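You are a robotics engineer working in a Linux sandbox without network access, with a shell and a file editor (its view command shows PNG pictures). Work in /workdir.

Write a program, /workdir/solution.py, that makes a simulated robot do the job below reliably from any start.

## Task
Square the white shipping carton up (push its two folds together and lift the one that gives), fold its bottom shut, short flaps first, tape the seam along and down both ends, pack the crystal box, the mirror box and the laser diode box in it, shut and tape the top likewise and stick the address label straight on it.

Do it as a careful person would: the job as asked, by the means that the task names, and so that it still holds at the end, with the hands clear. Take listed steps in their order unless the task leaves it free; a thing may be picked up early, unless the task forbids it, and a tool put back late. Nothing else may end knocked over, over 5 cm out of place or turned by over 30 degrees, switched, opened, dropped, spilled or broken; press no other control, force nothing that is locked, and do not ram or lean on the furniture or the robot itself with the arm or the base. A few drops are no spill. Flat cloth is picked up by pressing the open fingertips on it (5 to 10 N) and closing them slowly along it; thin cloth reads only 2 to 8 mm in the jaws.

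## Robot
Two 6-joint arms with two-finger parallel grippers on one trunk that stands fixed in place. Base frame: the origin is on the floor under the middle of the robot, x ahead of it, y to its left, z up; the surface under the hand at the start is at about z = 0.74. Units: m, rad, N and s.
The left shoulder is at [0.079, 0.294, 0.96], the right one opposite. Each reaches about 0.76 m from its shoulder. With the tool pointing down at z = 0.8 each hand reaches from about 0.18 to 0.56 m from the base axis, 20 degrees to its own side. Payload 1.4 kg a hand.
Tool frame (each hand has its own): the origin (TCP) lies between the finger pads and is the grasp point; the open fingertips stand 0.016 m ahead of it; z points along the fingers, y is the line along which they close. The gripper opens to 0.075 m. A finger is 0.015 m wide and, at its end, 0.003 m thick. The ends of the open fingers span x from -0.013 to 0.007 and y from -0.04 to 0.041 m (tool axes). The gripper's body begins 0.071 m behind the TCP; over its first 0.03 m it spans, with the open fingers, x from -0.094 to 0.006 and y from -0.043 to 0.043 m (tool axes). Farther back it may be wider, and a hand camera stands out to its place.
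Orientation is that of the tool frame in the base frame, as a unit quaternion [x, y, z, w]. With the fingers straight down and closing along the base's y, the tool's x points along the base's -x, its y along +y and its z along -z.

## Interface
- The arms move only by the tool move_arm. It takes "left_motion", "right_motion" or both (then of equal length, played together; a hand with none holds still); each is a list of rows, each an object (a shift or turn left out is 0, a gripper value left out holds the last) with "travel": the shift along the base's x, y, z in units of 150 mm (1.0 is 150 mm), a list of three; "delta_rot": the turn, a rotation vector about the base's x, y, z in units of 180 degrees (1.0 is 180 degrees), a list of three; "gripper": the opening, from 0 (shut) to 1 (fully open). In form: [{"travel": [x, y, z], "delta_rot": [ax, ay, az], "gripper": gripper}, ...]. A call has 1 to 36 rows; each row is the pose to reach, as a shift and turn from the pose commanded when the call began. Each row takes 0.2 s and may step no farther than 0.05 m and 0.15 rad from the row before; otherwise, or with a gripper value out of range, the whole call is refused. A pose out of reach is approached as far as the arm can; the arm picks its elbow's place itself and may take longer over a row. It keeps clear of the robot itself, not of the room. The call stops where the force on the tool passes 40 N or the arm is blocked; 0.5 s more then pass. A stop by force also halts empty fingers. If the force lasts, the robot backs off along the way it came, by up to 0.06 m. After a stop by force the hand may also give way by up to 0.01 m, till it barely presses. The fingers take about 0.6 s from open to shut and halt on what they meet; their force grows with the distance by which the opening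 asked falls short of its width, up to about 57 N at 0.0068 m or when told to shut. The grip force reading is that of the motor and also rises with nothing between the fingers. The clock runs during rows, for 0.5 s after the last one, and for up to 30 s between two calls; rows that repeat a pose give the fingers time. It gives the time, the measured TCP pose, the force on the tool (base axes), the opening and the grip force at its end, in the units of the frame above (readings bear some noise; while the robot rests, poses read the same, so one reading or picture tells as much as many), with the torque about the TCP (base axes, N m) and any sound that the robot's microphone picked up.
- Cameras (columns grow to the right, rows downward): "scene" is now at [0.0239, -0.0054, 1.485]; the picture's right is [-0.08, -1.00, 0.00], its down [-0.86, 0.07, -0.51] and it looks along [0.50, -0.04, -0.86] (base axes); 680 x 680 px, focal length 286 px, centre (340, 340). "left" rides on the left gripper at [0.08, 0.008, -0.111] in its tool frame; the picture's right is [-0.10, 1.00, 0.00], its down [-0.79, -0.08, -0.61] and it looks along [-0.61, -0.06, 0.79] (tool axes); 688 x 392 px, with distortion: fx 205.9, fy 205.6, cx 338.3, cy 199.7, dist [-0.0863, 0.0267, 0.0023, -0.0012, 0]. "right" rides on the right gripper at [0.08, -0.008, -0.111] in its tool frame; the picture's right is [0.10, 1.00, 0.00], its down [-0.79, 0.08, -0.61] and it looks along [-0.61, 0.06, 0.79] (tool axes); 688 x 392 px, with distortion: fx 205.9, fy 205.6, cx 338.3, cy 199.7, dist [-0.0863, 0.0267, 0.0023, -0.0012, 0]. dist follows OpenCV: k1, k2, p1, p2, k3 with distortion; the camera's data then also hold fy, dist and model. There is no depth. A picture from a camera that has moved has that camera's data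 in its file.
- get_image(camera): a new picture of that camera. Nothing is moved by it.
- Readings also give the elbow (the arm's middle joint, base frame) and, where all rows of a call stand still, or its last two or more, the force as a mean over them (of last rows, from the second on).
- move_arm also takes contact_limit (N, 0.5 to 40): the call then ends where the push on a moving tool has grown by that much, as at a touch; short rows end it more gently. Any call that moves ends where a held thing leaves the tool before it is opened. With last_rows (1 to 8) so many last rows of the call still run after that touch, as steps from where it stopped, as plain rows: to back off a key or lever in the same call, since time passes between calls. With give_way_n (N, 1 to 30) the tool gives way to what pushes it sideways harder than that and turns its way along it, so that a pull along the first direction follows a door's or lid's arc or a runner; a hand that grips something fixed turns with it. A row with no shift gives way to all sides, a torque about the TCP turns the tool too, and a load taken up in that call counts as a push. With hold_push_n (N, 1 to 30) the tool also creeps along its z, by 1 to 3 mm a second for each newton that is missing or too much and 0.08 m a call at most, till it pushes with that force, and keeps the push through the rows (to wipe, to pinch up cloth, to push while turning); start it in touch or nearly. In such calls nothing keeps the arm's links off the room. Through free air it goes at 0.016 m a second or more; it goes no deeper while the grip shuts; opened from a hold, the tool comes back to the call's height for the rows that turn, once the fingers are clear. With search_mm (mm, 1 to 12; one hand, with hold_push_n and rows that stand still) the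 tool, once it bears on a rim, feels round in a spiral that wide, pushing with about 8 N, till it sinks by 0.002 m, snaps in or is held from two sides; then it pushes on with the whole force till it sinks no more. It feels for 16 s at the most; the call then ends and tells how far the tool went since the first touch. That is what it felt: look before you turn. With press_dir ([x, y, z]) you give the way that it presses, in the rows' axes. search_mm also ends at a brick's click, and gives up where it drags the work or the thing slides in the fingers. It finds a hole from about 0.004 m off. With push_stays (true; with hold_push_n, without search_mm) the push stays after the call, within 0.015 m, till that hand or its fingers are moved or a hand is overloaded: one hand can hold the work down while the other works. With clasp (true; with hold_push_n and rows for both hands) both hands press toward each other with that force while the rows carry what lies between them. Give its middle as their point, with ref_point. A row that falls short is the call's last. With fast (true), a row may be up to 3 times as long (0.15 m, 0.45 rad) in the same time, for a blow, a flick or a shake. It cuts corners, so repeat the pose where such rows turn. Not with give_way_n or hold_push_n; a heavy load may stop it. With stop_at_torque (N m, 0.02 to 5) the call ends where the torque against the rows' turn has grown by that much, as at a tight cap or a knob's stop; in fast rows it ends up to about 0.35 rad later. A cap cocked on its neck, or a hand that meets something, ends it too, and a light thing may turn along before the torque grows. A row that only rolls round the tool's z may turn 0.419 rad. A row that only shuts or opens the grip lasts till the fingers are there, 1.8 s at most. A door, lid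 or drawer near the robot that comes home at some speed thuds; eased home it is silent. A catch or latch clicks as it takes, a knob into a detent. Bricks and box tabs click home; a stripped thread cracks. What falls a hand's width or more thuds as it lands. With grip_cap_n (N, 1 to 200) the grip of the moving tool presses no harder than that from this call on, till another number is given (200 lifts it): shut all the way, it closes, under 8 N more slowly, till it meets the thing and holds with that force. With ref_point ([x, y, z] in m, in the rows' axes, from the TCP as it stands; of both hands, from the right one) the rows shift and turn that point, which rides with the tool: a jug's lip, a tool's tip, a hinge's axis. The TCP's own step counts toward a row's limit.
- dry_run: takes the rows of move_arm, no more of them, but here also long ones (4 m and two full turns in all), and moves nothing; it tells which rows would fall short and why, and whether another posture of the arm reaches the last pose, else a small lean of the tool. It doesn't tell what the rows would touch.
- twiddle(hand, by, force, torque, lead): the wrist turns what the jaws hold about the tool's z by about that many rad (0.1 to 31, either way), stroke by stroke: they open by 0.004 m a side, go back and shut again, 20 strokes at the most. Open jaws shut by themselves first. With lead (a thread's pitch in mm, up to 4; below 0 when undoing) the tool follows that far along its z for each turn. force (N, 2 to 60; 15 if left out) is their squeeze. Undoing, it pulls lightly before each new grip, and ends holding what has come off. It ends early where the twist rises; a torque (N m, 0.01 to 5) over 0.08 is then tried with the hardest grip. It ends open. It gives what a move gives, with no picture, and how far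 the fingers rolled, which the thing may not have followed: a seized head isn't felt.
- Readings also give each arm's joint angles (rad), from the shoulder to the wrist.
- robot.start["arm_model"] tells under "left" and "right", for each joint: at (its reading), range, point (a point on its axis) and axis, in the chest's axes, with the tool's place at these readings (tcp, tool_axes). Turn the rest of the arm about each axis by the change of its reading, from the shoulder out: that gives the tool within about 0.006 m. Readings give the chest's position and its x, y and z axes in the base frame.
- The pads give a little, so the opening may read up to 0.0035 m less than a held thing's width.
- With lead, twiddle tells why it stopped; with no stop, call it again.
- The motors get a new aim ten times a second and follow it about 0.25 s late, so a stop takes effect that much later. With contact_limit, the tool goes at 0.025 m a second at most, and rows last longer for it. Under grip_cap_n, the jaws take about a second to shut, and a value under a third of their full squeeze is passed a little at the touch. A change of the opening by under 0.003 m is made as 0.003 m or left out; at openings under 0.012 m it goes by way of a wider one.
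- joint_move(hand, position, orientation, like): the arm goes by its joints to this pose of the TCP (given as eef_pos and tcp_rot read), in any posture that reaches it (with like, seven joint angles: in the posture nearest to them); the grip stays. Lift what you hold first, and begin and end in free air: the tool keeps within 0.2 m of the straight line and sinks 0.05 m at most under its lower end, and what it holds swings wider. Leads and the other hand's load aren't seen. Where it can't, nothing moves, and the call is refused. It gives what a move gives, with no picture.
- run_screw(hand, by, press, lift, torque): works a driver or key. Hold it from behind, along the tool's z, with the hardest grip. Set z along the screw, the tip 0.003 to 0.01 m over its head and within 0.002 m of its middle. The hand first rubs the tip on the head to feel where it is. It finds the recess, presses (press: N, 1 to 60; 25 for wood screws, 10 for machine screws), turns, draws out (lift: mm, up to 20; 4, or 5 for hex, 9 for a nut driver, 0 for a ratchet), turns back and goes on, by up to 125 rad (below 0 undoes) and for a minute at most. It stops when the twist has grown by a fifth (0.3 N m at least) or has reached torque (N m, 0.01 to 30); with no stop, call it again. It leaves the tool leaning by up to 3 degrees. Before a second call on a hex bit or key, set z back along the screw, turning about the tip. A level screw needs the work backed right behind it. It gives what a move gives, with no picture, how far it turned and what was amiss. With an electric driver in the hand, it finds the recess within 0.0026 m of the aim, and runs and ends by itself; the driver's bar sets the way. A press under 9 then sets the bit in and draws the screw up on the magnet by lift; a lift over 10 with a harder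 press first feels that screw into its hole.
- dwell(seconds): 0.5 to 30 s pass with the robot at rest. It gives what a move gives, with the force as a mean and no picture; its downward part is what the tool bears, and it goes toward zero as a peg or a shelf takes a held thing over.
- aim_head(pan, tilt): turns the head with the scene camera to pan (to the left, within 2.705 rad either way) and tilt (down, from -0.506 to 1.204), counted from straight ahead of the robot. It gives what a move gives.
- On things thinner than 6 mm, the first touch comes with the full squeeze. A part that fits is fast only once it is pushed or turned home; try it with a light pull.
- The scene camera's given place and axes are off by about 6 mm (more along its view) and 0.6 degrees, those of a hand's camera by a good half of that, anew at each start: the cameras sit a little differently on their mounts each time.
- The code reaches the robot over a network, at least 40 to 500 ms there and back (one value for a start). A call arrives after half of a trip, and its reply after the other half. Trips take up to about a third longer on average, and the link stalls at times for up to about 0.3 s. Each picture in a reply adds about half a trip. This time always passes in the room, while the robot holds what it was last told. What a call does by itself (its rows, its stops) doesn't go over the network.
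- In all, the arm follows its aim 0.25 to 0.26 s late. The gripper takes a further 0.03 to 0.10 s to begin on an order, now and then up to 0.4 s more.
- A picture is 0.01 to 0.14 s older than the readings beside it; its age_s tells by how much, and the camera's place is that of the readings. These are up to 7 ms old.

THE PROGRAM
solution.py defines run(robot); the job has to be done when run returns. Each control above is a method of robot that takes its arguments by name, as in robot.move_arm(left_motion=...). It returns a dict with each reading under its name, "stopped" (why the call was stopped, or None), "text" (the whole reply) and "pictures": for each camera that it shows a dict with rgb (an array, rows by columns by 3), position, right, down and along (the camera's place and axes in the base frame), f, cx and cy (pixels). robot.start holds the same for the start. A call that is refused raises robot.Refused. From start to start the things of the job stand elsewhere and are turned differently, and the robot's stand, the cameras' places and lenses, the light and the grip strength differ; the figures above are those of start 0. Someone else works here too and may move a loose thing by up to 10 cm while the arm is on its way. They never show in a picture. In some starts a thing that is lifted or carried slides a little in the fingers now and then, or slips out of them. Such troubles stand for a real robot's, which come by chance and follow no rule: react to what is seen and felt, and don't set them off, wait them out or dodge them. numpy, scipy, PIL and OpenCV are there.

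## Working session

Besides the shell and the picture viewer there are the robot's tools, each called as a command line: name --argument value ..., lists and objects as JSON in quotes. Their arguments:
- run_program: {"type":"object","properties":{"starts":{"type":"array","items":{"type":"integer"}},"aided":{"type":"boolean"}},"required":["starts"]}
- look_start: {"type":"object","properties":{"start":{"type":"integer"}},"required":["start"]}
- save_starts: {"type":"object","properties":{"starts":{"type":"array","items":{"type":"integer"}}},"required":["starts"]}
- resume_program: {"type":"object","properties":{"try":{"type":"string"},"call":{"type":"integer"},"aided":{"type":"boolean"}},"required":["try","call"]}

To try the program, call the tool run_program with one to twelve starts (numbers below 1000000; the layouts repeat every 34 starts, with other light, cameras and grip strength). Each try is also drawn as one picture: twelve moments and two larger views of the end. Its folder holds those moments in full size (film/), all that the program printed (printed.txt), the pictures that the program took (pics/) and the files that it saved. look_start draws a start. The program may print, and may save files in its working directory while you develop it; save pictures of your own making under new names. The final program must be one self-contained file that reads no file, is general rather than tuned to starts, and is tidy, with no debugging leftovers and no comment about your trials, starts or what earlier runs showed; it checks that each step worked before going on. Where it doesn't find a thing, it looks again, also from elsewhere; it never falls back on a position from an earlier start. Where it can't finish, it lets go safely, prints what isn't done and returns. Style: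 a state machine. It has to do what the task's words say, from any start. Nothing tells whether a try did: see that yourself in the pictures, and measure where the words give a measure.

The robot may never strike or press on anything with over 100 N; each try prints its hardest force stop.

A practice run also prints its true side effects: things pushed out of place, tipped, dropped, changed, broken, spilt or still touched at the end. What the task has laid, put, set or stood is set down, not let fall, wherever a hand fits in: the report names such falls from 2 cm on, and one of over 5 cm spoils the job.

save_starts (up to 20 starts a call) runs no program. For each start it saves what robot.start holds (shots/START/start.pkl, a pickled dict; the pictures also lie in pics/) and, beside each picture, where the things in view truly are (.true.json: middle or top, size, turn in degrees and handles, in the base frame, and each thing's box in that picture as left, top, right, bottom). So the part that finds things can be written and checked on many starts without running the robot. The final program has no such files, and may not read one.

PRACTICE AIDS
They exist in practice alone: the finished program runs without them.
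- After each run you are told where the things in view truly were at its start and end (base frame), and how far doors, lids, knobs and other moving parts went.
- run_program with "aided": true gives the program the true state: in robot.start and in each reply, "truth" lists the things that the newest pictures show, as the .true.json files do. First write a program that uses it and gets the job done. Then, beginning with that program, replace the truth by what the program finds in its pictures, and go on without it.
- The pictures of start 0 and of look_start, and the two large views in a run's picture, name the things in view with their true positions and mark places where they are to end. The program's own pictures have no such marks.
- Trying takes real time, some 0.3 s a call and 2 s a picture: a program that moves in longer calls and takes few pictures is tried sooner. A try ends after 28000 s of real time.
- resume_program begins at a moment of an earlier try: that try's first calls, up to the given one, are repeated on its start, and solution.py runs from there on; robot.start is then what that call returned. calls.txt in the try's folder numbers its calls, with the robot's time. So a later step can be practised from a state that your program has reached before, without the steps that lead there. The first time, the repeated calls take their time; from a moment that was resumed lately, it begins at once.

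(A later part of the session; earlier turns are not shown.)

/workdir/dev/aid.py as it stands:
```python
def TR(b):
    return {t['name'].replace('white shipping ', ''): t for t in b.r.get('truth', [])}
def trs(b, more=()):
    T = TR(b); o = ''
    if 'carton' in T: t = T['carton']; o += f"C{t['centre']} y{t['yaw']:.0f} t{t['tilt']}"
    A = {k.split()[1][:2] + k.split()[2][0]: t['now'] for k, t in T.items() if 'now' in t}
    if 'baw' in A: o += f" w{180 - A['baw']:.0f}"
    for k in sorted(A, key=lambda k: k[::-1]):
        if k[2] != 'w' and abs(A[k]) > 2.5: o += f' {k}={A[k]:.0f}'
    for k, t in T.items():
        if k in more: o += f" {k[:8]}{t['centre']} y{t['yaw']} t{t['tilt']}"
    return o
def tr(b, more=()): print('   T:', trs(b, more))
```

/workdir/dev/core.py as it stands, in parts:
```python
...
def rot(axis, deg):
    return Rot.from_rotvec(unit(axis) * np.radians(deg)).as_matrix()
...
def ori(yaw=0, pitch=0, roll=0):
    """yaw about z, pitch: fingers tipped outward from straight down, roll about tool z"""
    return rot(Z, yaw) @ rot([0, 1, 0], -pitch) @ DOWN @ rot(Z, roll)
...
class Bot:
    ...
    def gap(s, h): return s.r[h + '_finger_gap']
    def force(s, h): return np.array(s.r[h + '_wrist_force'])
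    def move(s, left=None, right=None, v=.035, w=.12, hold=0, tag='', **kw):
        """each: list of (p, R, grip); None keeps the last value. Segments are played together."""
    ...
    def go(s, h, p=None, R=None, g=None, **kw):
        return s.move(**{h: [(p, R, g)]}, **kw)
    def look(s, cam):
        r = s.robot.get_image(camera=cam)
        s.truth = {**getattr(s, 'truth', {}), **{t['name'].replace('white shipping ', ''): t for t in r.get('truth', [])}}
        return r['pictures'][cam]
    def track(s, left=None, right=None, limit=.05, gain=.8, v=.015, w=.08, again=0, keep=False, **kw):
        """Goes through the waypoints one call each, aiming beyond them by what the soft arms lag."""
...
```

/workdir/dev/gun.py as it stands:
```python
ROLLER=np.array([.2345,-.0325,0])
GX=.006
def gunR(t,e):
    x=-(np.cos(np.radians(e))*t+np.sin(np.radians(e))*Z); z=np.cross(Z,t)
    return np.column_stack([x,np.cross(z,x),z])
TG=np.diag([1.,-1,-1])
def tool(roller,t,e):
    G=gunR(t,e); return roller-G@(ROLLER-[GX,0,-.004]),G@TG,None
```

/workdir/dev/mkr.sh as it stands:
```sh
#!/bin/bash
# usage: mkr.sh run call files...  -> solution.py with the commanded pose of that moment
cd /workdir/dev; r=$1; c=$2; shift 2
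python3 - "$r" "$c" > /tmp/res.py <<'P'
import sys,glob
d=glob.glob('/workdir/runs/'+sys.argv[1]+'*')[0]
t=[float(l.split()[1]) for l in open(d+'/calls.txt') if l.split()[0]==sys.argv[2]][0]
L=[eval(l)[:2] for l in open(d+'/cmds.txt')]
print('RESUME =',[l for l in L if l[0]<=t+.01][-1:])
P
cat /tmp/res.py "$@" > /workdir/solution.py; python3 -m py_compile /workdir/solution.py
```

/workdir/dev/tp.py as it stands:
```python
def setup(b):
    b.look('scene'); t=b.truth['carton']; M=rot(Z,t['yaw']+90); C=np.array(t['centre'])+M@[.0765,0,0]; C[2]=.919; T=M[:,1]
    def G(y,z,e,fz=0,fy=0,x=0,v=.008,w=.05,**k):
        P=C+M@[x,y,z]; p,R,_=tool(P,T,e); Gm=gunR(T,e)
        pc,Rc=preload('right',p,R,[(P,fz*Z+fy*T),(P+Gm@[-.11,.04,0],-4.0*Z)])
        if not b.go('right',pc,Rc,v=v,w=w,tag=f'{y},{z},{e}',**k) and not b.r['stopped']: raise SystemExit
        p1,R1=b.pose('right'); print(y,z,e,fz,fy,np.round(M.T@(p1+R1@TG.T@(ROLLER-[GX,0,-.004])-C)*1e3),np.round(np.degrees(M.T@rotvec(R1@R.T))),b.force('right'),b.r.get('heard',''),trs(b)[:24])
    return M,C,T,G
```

resume_program --try "043_start20" --call 190 --aided true

```text
start 20: the program ran to its end; ended at 445 s after 20 calls; force stops 1, the hardest at 40 N; side effects: pk gun is still touched; picture: runs/052_start20/film.png
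truly, at the start (base frame, m): white shipping carton middle [0.41, -0.111, 0.742], turned -88.0 degrees; crystal box middle [0.315, 0.209, 0.757], turned 171.0 degrees; white shipping carton inside top [0.365, -0.113, 0.818], turned -88.0 degrees; mirror box middle [0.371, 0.118, 0.757], turned -10.0 degrees; laser diode box middle [0.462, 0.199, 0.755], turned 42.0 degrees; address label middle [0.578, 0.125, 0.815], turned -105.0 degrees; white shipping carton front bottom flap middle [0.321, -0.114, 0.742], turned to 0.0 degrees (shut 90.0, open 0.0); white shipping carton left bottom flap middle [0.324, -0.079, 0.748], turned to 0.0 degrees (shut 90.0, open 0.0); white shipping carton back bottom flap middle [0.326, -0.264, 0.751], turned to 0.0 degrees (shut 90.0, open 0.0); white shipping carton left wall middle [0.409, -0.076, 0.748], turned to 2.0 degrees (shut 90.0, open 0.0); white shipping carton back wall middle [0.415, -0.261, 0.751], turned to 178.0 degrees (shut 90.0, open 0.0); white shipping carton left top flap middle [0.493, -0.073, 0.748], turned to 0.0 degrees (shut 90.0, open 0.0); white shipping carton front top flap middle [0.498, -0.108, 0.742], turned to 0.0 degrees (shut 90.0, open 0.0); white shipping carton back top flap middle [0.503, -0.258, 0.751], turned to 0.0 degrees (shut 90.0, open 0.0); label feeder middle [0.604, 0.119, 0.777], turned -105.0 degrees
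truly, at the end (base frame, m): white shipping carton middle [0.36, -0.08, 0.866], turned -85.0 degrees; crystal box middle [0.315, 0.209, 0.757], turned 171.0 degrees; white shipping carton inside top [0.436, -0.074, 0.911], turned -85.0 degrees; mirror box middle [0.371, 0.118, 0.757], turned -10.0 degrees; laser diode box middle [0.462, 0.199, 0.755], turned 42.0 degrees; address label middle [0.578, 0.125, 0.815], turned -105.0 degrees; red tape gun middle [0.415, -0.497, 1.001], turned 147.0 degrees; white shipping carton left bottom flap middle [0.43, 0.0, 0.913], turned to 90.0 degrees (shut 90.0, open 0.0); white shipping carton left wall middle [0.427, 0.038, 0.866], turned to 89.9 degrees (shut 90.0, open 0.0); white shipping carton back bottom flap middle [0.475, -0.07, 0.917], turned to 90.3 degrees (shut 90.0, open 0.0); white shipping carton front bottom flap middle [0.398, -0.077, 0.917], turned to 90.3 degrees (shut 90.0, open 0.0); white shipping carton back wall middle [0.513, -0.067, 0.866], turned to 90.1 degrees (shut 90.0, open 0.0); white shipping carton left top flap middle [0.427, 0.038, 0.782], turned to -0.3 degrees (shut 90.0, open 0.0); white shipping carton right bottom flap middle [0.442, -0.147, 0.913], turned to 90.0 degrees (shut 90.0, open 0.0); label feeder middle [0.604, 0.119, 0.777], turned -105.0 degrees; white shipping carton front top flap middle [0.359, -0.08, 0.778], turned to -1.3 degrees (shut 90.0, open 0.0)
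truly, parts that move: white shipping carton front bottom flap turns from 90 (shut) to 0 (open) degrees: 0 at the start, 0 to 90.3 on the way, 90.3 at the end; white shipping carton left bottom flap turns from 90 (shut) to 0 (open) degrees: 0 at the start, 0 to 90 on the way, 90 at the end; white shipping carton back bottom flap turns from 90 (shut) to 0 (open) degrees: 0 at the start, 0 to 90.3 on the way, 90.3 at the end; white shipping carton left wall turns from 90 (shut) to 0 (open) degrees: 2 at the start, 2 to 89.9 on the way, 89.9 at the end; white shipping carton back wall turns from 90 (shut) to 0 (open) degrees: 178 at the start, 90.1 to 178 on the way, 90.1 at the end; white shipping carton left top flap turns from 90 (shut) to 0 (open) degrees: 0 at the start, -0.3 to 1.3 on the way, -0.3 at the end; white shipping carton front top flap turns from 90 (shut) to 0 (open) degrees: 0 at the start, -1.3 to 1.6 on the way, -1.3 at the end; white shipping carton back top flap turns from 90 (shut) to 0 (open) degrees: 0 at the start, 0 to 4.2 on the way, 4.2 at the end
0.502 0.132 0.945] [-0.55924256  0.60637929  2.47491298 -1.59109104  0.3154148   1.37587098]
[438.2]  l: p[0.521, 0.127, 0.937] e[19, -5, -8] a0.2 F[0.5, 0.7, 0.3] g0.0000/22.0  left hand out of reach, approached as far as the arm can: row 1 (row 1: joint 4 at its end (1 is at the shoulder); short by 0.007 m and 0.0 rad) stops so far: 1, the hardest at 40 N
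!! 438.2  ['left hand out of reach, approached as far as the arm can: row 1 (row 1: joint 4 at its end (1 is at the shoulder); short by 0.007 m and 0.0 rad)']
   T: C[0.36, -0.08, 0.866] y-85 t90 w90 bab=90 leb=90 rib=90 frb=90 bat=4 address [0.578, 0.125, 0.815] y-105.0 t0 label fe[0.604, 0.119, 0.777] y-105.0 t0
!! reach  left 6 7 [0.473 0.14  0.957] [-0.58894515  0.50624031  2.60080584 -1.61637409  0.3436937   1.38066969]
[439.8]  l: p[0.521, 0.127, 0.937] e[48, -13, -21] a0.0 F[0.1, 0.2, 0.7] g0.0000/21.6  left hand out of reach, approached as far as the arm can: row 1 (row 1: joint 4 at its end (1 is at the shoulder); short by 0.008 m and 0.0 rad) stops so far: 1, the hardest at 40 N
!! 439.8  ['left hand out of reach, approached as far as the arm can: row 1 (row 1: joint 4 at its end (1 is at the shoulder); short by 0.008 m and 0.0 rad)']
   T: C[0.36, -0.08, 0.866] y-85 t90 w90 bab=90 leb=90 rib=90 frb=90 bat=4 address [0.578, 0.125, 0.815] y-105.0 t0 label fe[0.604, 0.119, 0.777] y-105.0 t0
!! reach  left 10 13 [0.448 0.147 0.967] [-0.62071138  0.41233758  2.70470774 -1.6273347   0.37535682  1.38340203]
[441.2]  l: p[0.522, 0.127, 0.937] e[87, -23, -36] a0.0 F[-0.4, 0.1, 0.7] g0.0000/21.5  left hand out of reach, approached as far as the arm can: row 1 (row 1: joint 4 at its end (1 is at the shoulder); short by 0.007 m and 0.0 rad) stops so far: 1, the hardest at 40 N
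!! 441.2  ['left hand out of reach, approached as far as the arm can: row 1 (row 1: joint 4 at its end (1 is at the shoulder); short by 0.007 m and 0.0 rad)']
   T: C[0.36, -0.08, 0.866] y-85 t90 w90 bab=90 leb=90 rib=90 frb=90 bat=4 address [0.578, 0.125, 0.815] y-105.0 t0 label fe[0.604, 0.119, 0.777] y-105.0 t0
[443.9]  l: p[0.434, 0.152, 1.126] e[-1, 1, -11] a1.5 F[-0.4, 0.5, -2.8] g0.0000/21.3  stops so far: 1, the hardest at 40 N
   T: C[0.36, -0.08, 0.866] y-85 t90 w90 bab=90 leb=90 rib=90 frb=90 bat=4 address [0.578, 0.125, 0.815] y-105.0 t0 label fe[0.604, 0.119, 0.777] y-105.0 t0
{'name': 'address label', 'centre': [0.578, 0.125, 0.815], 'size': [0.076, 0.114, 0.0], 'yaw': -105.0, 'tilt': 0, 'foot_top_z': [0.814, 0.816]}
```

```bash
cd /workdir; python3 dev/sheet.py last scene,left 11 4 "(200,230,380,370)" 2.1
```

```text
/workdir/runs/052_start20 11 (1512, 882)
```

View /workdir/pics/a.png

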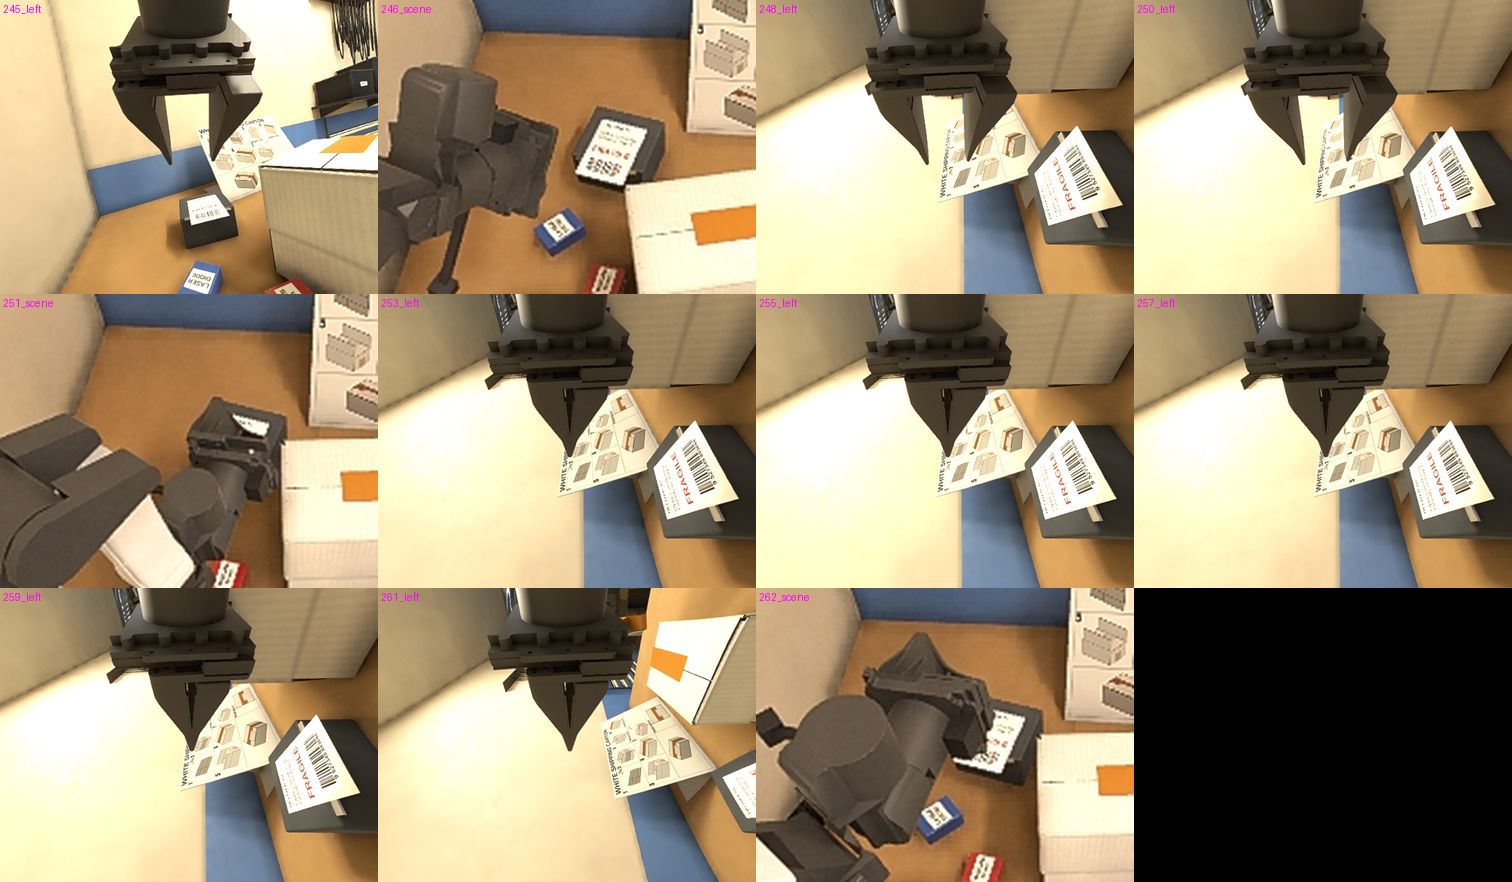

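```bash
cd /workdir; cat > dev/e20.py <<'E'
def run(robot):
    b=Bot(robot); b.verbose=False
    b.move(left=[([.35,.0,1.0],),([.40,.2,.98],ori(-15,50))])
    b.look('left'); t=b.truth['address label']
    c=np.array(t['centre']); a=t['yaw']+90; d=rot(Z,a)[:,0]; R=ori(a,70,90)
    b.move(left=[(c-.1*d+.1*Z,ori(a,55,90),.04),(c-.08*d+.01*Z,R)]); b.look('left')
    b.track(left=[(c-.07*d+.007*Z,R,.04),(c-.05*d+.003*Z,R,.04)],again=1); b.look('left')
    b.go('left',None,None,0,hold=3,grip_cap_n=20); b.look('left'); print(b.gap('left'),b.r.get('heard'))
    p=b.cmd['left'][0]
    for k in (.02,.05):
        b.go('left',p-k*d+k*.6*Z,ori(a,66,90),v=.008); b.look('left'); print(b.truth['address label'],b.r.get('heard'),b.force('left'))
    b.go('left',p-.05*d+.2*Z); b.look('left'); b.look('scene');  print(b.truth['address label'])
E
dev/mkr.sh 046 233 core.py aid.py gun.py tp.py e20.py
```

```text
(no output)
```

resume_program --try "046_start20" --call 233 --aided true

```text
start 20: the program ran to its end; ended at 512 s after 17 calls; force stops 0; side effects: pk label is still touched; pk gun is still touched; picture: runs/053_start20/film.png
truly, at the start (base frame, m): white shipping carton middle [0.41, -0.111, 0.742], turned -88.0 degrees; crystal box middle [0.315, 0.209, 0.757], turned 171.0 degrees; white shipping carton inside top [0.365, -0.113, 0.818], turned -88.0 degrees; mirror box middle [0.371, 0.118, 0.757], turned -10.0 degrees; laser diode box middle [0.462, 0.199, 0.755], turned 42.0 degrees; address label middle [0.578, 0.125, 0.815], turned -105.0 degrees; white shipping carton front bottom flap middle [0.321, -0.114, 0.742], turned to 0.0 degrees (shut 90.0, open 0.0); white shipping carton left bottom flap middle [0.324, -0.079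, 0.748], turned to 0.0 degrees (shut 90.0, open 0.0); white shipping carton back bottom flap middle [0.326, -0.264, 0.751], turned to 0.0 degrees (shut 90.0, open 0.0); white shipping carton left wall middle [0.409, -0.076, 0.748], turned to 2.0 degrees (shut 90.0, open 0.0); white shipping carton back wall middle [0.415, -0.261, 0.751], turned to 178.0 degrees (shut 90.0, open 0.0); white shipping carton left top flap middle [0.493, -0.073, 0.748], turned to 0.0 degrees (shut 90.0, open 0.0); white shipping carton front top flap middle [0.498, -0.108, 0.742], turned to 0.0 degrees (shut 90.0, open 0.0); white shipping carton back top flap middle [0.503, -0.258, 0.751], turned to 0.0 degrees (shut 90.0, open 0.0); label feeder middle [0.604, 0.119, 0.777], turned -105.0 degrees
truly, at the end (base frame, m): white shipping carton middle [0.372, -0.369, 0.866], turned -81.0 degrees; crystal box middle [0.315, 0.209, 0.757], turned 171.0 degrees; white shipping carton inside top [0.447, -0.357, 0.911], turned -81.0 degrees; mirror box middle [0.371, 0.118, 0.757], turned -10.0 degrees; laser diode box middle [0.462, 0.199, 0.755], turned 42.0 degrees; address label middle [0.522, 0.142, 0.992], turned -108.0 degrees; red tape gun middle [0.369, -0.616, 1.077], turned -170.0 degrees; label feeder middle [0.604, 0.119, 0.777], turned -105.0 degrees; white shipping carton right bottom flap middle [0.459, -0.43, 0.913], turned to 90.0 degrees (shut 90.0, open 0.0); white shipping carton right wall middle [0.465, -0.468, 0.866], turned to 89.9 degrees (shut 90.0, open 0.0); white shipping carton front bottom flap middle [0.409, -0.363, 0.917], turned to 90.3 degrees (shut 90.0, open 0.0); white shipping carton back bottom flap middle [0.486, -0.351, 0.917], turned to 90.3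 degrees (shut 90.0, open 0.0); white shipping carton back wall middle [0.523, -0.346, 0.866], turned to 90.1 degrees (shut 90.0, open 0.0); white shipping carton left bottom flap middle [0.436, -0.284, 0.913], turned to 90.0 degrees (shut 90.0, open 0.0); white shipping carton front top flap middle [0.372, -0.369, 0.778], turned to 0.1 degrees (shut 90.0, open 0.0); white shipping carton left wall middle [0.431, -0.247, 0.866], turned to 89.9 degrees (shut 90.0, open 0.0)
truly, parts that move: white shipping carton front bottom flap turns from 90 (shut) to 0 (open) degrees: 0 at the start, 0 to 90.3 on the way, 90.3 at the end; white shipping carton left bottom flap turns from 90 (shut) to 0 (open) degrees: 0 at the start, 0 to 90 on the way, 90 at the end; white shipping carton back bottom flap turns from 90 (shut) to 0 (open) degrees: 0 at the start, 0 to 90.3 on the way, 90.3 at the end; white shipping carton left wall turns from 90 (shut) to 0 (open) degrees: 2 at the start, 2 to 89.9 on the way, 89.9 at the end; white shipping carton back wall turns from 90 (shut) to 0 (open) degrees: 178 at the start, 90.1 to 178 on the way, 90.1 at the end; white shipping carton left top flap turns from 90 (shut) to 0 (open) degrees: 0 at the start, 0 to 1.3 on the way, 1.3 at the end; white shipping carton front top flap turns from 90 (shut) to 0 (open) degrees: 0 at the start, 0 to 0.1 on the way, 0.1 at the end; white shipping carton back top flap turns from 90 (shut) to 0 (open) degrees: 0 at the start, 0 to 0 on the way, 0 at the end
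0.0003 None
{'name': 'address label', 'centre': [0.561, 0.132, 0.828], 'size': [0.076, 0.114, 0.0], 'yaw': -107.0, 'tilt': 10, 'foot_top_z': [0.815, 0.84]} None [ 0.5  0.  -1.9]
{'name': 'address label', 'centre': [0.53, 0.14, 0.837], 'size': [0.076, 0.114, 0.0], 'yaw': -107.0, 'tilt': 21, 'foot_top_z': [0.815, 0.858]} None [ 1.9 -0.7 -0.6]
{'name': 'address label', 'centre': [0.522, 0.142, 0.992], 'size': [0.076, 0.114, 0.0], 'yaw': -108.0, 'tilt': 38, 'foot_top_z': [0.956, 1.027]}
```

```bash
cd /workdir; python3 dev/sheet.py last scene,left 7 4 "(200,200,380,370)" 2.1
```

```text
/workdir/runs/053_start20 7 (1512, 714)
```

View /workdir/pics/a.png

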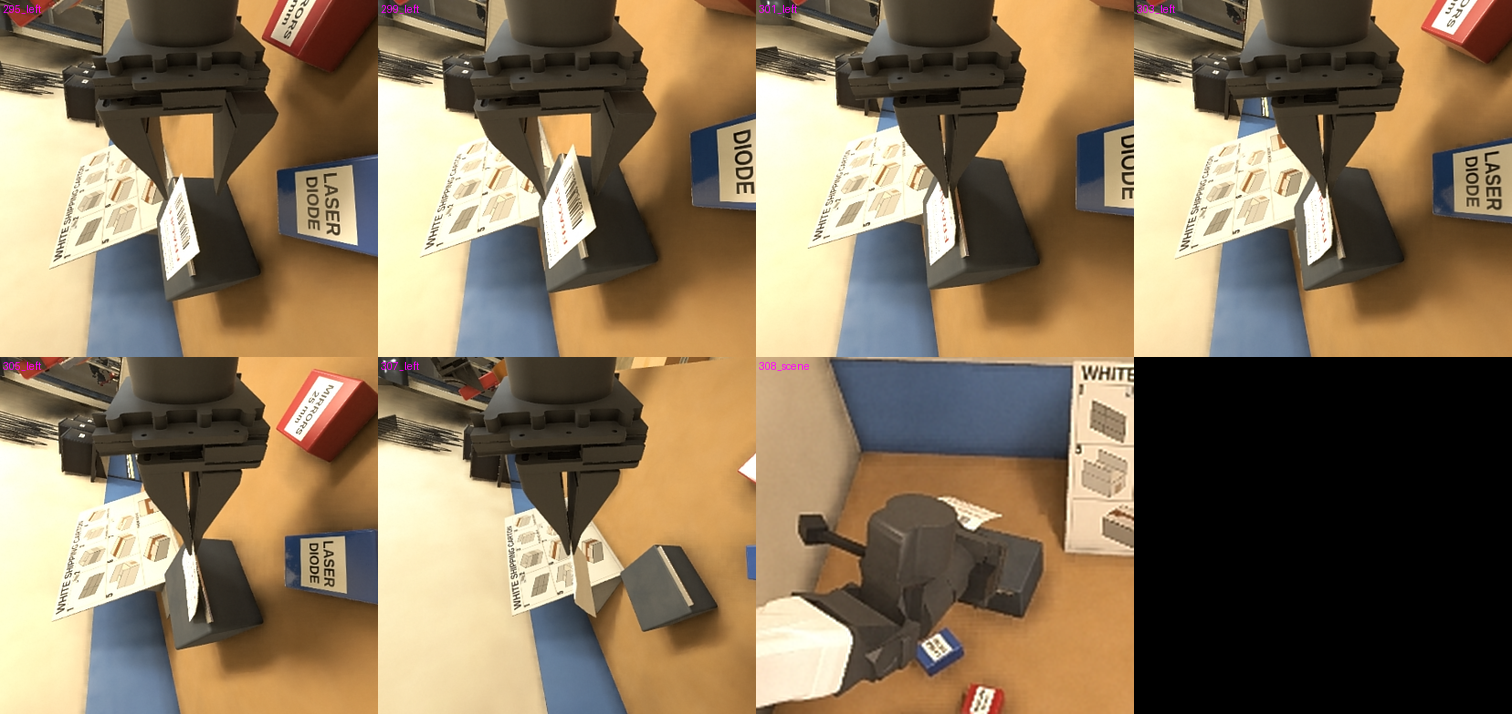

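```bash
cd /workdir; ls; ls dev; cat dev/core.py dev/aid.py
```

```text
__pycache__
dev
pics
runs
shots
solution.py
start0
tab.py
aid.py
cam.py
cm.py
core.py
dv.py
e1.py
e10.py
e11.py
e12.py
e13.py
e14.py
e15.py
e16.py
e17.py
e18.py
e19.py
e2.py
e20.py
e3.py
e4.py
e5.py
e6.py
e7.py
e8.py
e9.py
flip.py
gun.py
k.py
mk.sh
mkr.sh
s1.py
s2.py
sheet.py
tp.py
zl.py
import numpy as np, time
import cv2
from scipy.spatial.transform import Rotation as Rot

HANDS = ('left', 'right')
Z = np.array([0., 0., 1.])
def unit(v):
    v = np.asarray(v, float); return v / np.linalg.norm(v)
def rot(axis, deg):
    return Rot.from_rotvec(unit(axis) * np.radians(deg)).as_matrix()
def rotvec(R):
    return Rot.from_matrix(R).as_rotvec()
DOWN = np.diag([-1., 1., -1.])
def ori(yaw=0, pitch=0, roll=0):
    """yaw about z, pitch: fingers tipped outward from straight down, roll about tool z"""
    return rot(Z, yaw) @ rot([0, 1, 0], -pitch) @ DOWN @ rot(Z, roll)
def frame(z, x):
    z = unit(z); x = unit(np.asarray(x, float) - np.dot(x, z) * z)
    return np.column_stack([x, np.cross(z, x), z])

SIDE = {'left': 1., 'right': -1.}
LIMITS = np.array([[-2.5, 2.5], [-1.53589, 2.05949], [.03491, 3.05433], [-1.53589, 1.53589], [-1.53589, 1.53589], [-2.05949, 2.05949]])
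def joints(h, p, R):
    """Joint angles (azimuth, shoulder, elbow, wrist pitch, wrist yaw, roll) for a tool pose, or None."""
    w = p - R @ [.044, 0, .1662] - [.06, .3 * SIDE[h], .96]
    az = np.arctan2(w[1], w[0]); c, s = np.cos(az), np.sin(az)
    A = np.array([[c, s, 0], [-s, c, 0], [0, 0, 1]]) @ R
    yaw = np.arcsin(np.clip(A[1, 2], -1, 1)); dip = np.arctan2(-A[2, 2], A[0, 2])
    u = np.hypot(w[0], w[1]) - .02 - .074 * np.cos(dip); v = w[2] + .074 * np.sin(dip)
    d = np.hypot(u, v); a, b = .264, .25224
    if d > a + b - .001 or d < .03: return None
    sh = np.pi / 2 - np.arctan2(v, u) - np.arccos((a * a + d * d - b * b) / (2 * a * d))
    el = np.pi - np.arccos((a * a + b * b - d * d) / (2 * a * b)) + .24018
    x0 = np.array([-np.sin(dip), 0, -np.cos(dip)])
    return np.array([az, sh, el, dip - (sh + el - np.pi / 2), yaw, np.arctan2(-x0 @ A[:, 1], x0 @ A[:, 0])])
def margin(h, p, R):
    q = joints(h, np.asarray(p, float), R)
    return -1. if q is None else min((q - LIMITS[:, 0]).min(), (LIMITS[:, 1] - q).min())

class Bot:
    def __init__(s, robot):
        s.robot = robot; s.r = robot.start
        s.cmd = {h: s.pose(h) for h in HANDS}
        s.verbose = True
        for line in globals().get('RESUME', []):
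            if line[0] <= s.r['time_s'] + .01: s.cmd = {h: (np.array(c[0]), np.array(c[1])) for h, c in line[1].items()}
    def pose(s, h):
        return np.array(s.r[h + '_eef_pos']), Rot.from_quat(s.r[h + '_tcp_rot']).as_matrix()
    def q(s, h): return np.array(s.r[h + '_joint angles'])[[0, 1, 3, 4, 5, 6]]
    def gap(s, h): return s.r[h + '_finger_gap']
    def force(s, h): return np.array(s.r[h + '_wrist_force'])
    def move(s, left=None, right=None, v=.035, w=.12, hold=0, tag='', **kw):
        """each: list of (p, R, grip); None keeps the last value. Segments are played together."""
        paths = {h: p for h, p in (('left', left), ('right', right)) if p is not None}
        n = max(len(p) for p in paths.values())
        cur = {h: s.cmd[h] for h in paths}; rows = {h: [] for h in paths}
        for i in range(n):
            tg = {}; m = 1
            for h, P in paths.items():
                wp = tuple(P[i]) if i < len(P) else (None,)
                p, R, g = (wp + (None, None))[:3]
                p = cur[h][0] if p is None else np.array(p, float); R = cur[h][1] if R is None else R
                rv = rotvec(R @ cur[h][1].T); tg[h] = (p, R, g, rv)
                m = max(m, int(np.ceil(max(np.linalg.norm(p - cur[h][0]) / v, np.linalg.norm(rv) / w) - 1e-6)))
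            for h, (p, R, g, rv) in tg.items():
                for k in range(1, m + 1):
                    rows[h].append((cur[h][0] + (p - cur[h][0]) * k / m, Rot.from_rotvec(rv * k / m).as_matrix() @ cur[h][1], g))
                cur[h] = (p, R)
        for h in rows: rows[h] += [rows[h][-1]] * hold
        for h in rows:
            m = [margin(h, p, R) for p, R, g in rows[h]]
            if min(m) < 0: print('!! reach', tag, h, int(np.argmin(m)), len(m), np.round(rows[h][int(np.argmin(m))][0], 3), joints(h, *rows[h][int(np.argmin(m))][:2]))
        N = len(next(iter(rows.values())))
        for a in range(0, N, 36):
            args = {}
            for h in rows:
                p0, R0 = s.cmd[h]; out = []
                for p, R, g in rows[h][a:a + 36]:
                    d = {'travel': ((p - p0) / .15).tolist(), 'delta_rot': (rotvec(R @ R0.T) / np.pi).tolist()}
                    if g is not None: d['gripper'] = float(np.clip(g / .075, 0, 1))
                    out.append(d)
                args[h + '_motion'] = out
            s.r = s.robot.move_arm(**args, **kw)
            short = [k + ': ' + str(v_) for k, v_ in s.r.items() if 'out of reach' in k]
            bad = s.r['stopped'] or short
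            for h in rows:
                s.cmd[h] = s.pose(h) if bad or 'hold_push_n' in kw or 'give_way_n' in kw else rows[h][min(a + 36, N) - 1][:2]
            print([s.r['time_s'], {h: [c[0].tolist(), c[1].tolist()] for h, c in s.cmd.items()}, {k: v_ for k, v_ in s.r.items() if k.startswith(('left_', 'right_'))}, tag, trs(s)], file=open('cmds.txt', 'a'))
            if s.verbose:
                o = f"[{s.r['time_s']:.1f}] {tag}"
                for h in rows:
                    p, R = s.pose(h); pc, Rc = rows[h][min(a + 36, N) - 1][:2]
                    o += f" {h[0]}: p{np.round(p,3).tolist()} e{np.round((p-pc)*1e3).astype(int).tolist()} a{np.degrees(np.linalg.norm(rotvec(R@Rc.T))):.1f} F{s.r[h+'_wrist_force']} g{s.gap(h):.4f}/{s.r[h+'_grip_force']}"
                extra = [f'{k}: {v_}' for k, v_ in s.r.items() if not k.startswith(('left_', 'right_', 'chest', 'head', 'time_s', 'text', 'pictures', 'truth', 'stopped')) and 'joints allow' not in k]
                print(o, s.r['stopped'] or '', *extra)
            if bad: print('!!', s.r['time_s'], tag, str(bad)[:200]); return False
        return True
    def go(s, h, p=None, R=None, g=None, **kw):
        return s.move(**{h: [(p, R, g)]}, **kw)
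    def look(s, cam):
        r = s.robot.get_image(camera=cam)
        s.truth = {**getattr(s, 'truth', {}), **{t['name'].replace('white shipping ', ''): t for t in r.get('truth', [])}}
        return r['pictures'][cam]
    def track(s, left=None, right=None, limit=.05, gain=.8, v=.015, w=.08, again=0, keep=False, **kw):
        """Goes through the waypoints one call each, aiming beyond them by what the soft arms lag."""
        paths = {h: p for h, p in (('left', left), ('right', right)) if p is not None}
        if not hasattr(s, 'lag'): s.lag = {}
        for h in paths:
            if not keep or h not in s.lag: s.lag[h] = (np.zeros(3), np.zeros(3))
        n = max(len(p) for p in paths.values())
        for i in range(n + again):
            aim = {h: P[min(i, len(P) - 1)] for h, P in paths.items()}
            ok = s.move(**{h: [(p + s.lag[h][0], Rot.from_rotvec(s.lag[h][1]).as_matrix() @ R, g)] for h, (p, R, g) in aim.items()}, v=v, w=w, **kw)
            for h, (p, R, g) in aim.items() if ok else ():
                pm, Rm = s.pose(h)
                s.lag[h] = (cap(s.lag[h][0] + gain * (p - pm), limit), cap(s.lag[h][1] + gain * rotvec(R @ Rm.T), limit * 5))
            if not ok and 'held thing' not in str(s.r['stopped']): return False
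        return True
def cap(v, m):
    return v * min(1., m / max(np.linalg.norm(v), 1e-9))
def at(point, R, local, g):
    """The waypoint that brings the tool's local point to the given place."""
    return (np.asarray(point) - R @ local, R, g)
def place(h, q):
    """The tool pose at these joint angles."""
    az, sh, el, wp, yaw, roll = q; dip = wp + sh + el - np.pi / 2
    u = .02 + .264 * np.sin(sh) + .25224 * np.sin(sh + el - .24018) + .074 * np.cos(dip)
    v = .264 * np.cos(sh) + .25224 * np.cos(sh + el - .24018) - .074 * np.sin(dip)
    A = rot(Z, np.degrees(az))
    R = A @ frame([np.cos(yaw) * np.cos(dip), np.sin(yaw), -np.cos(yaw) * np.sin(dip)], [-np.sin(dip), 0, -np.cos(dip)]) @ rot(Z, np.degrees(roll))
    return A @ [u, 0, v] + [.06, .3 * SIDE[h], .96] + R @ [.044, 0, .1662], R
STIFF = np.array([80., 80., 80., 6.3, 6.3, 6.3])
def preload(h, p, R, loads):
    """The pose to command so that the soft arm comes to rest at (p, R) under the loads (point, force)."""
    q = joints(h, p, R)
    if q is None: return p, R
    tau = np.zeros(6)
    for i in range(6):
        p1, R1 = place(h, q + 1e-4 * np.eye(6)[i])
        tau[i] = sum((p1 + R1 @ R.T @ (pt - p) - pt) @ f for pt, f in loads) / 1e-4
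    return place(h, q - tau / STIFF)
def TR(b):
    return {t['name'].replace('white shipping ', ''): t for t in b.r.get('truth', [])}
def trs(b, more=()):
    T = TR(b); o = ''
    if 'carton' in T: t = T['carton']; o += f"C{t['centre']} y{t['yaw']:.0f} t{t['tilt']}"
    A = {k.split()[1][:2] + k.split()[2][0]: t['now'] for k, t in T.items() if 'now' in t}
    if 'baw' in A: o += f" w{180 - A['baw']:.0f}"
    for k in sorted(A, key=lambda k: k[::-1]):
        if k[2] != 'w' and abs(A[k]) > 2.5: o += f' {k}={A[k]:.0f}'
    for k, t in T.items():
        if k in more: o += f" {k[:8]}{t['centre']} y{t['yaw']} t{t['tilt']}"
    return o
def tr(b, more=()): print('   T:', trs(b, more))
```

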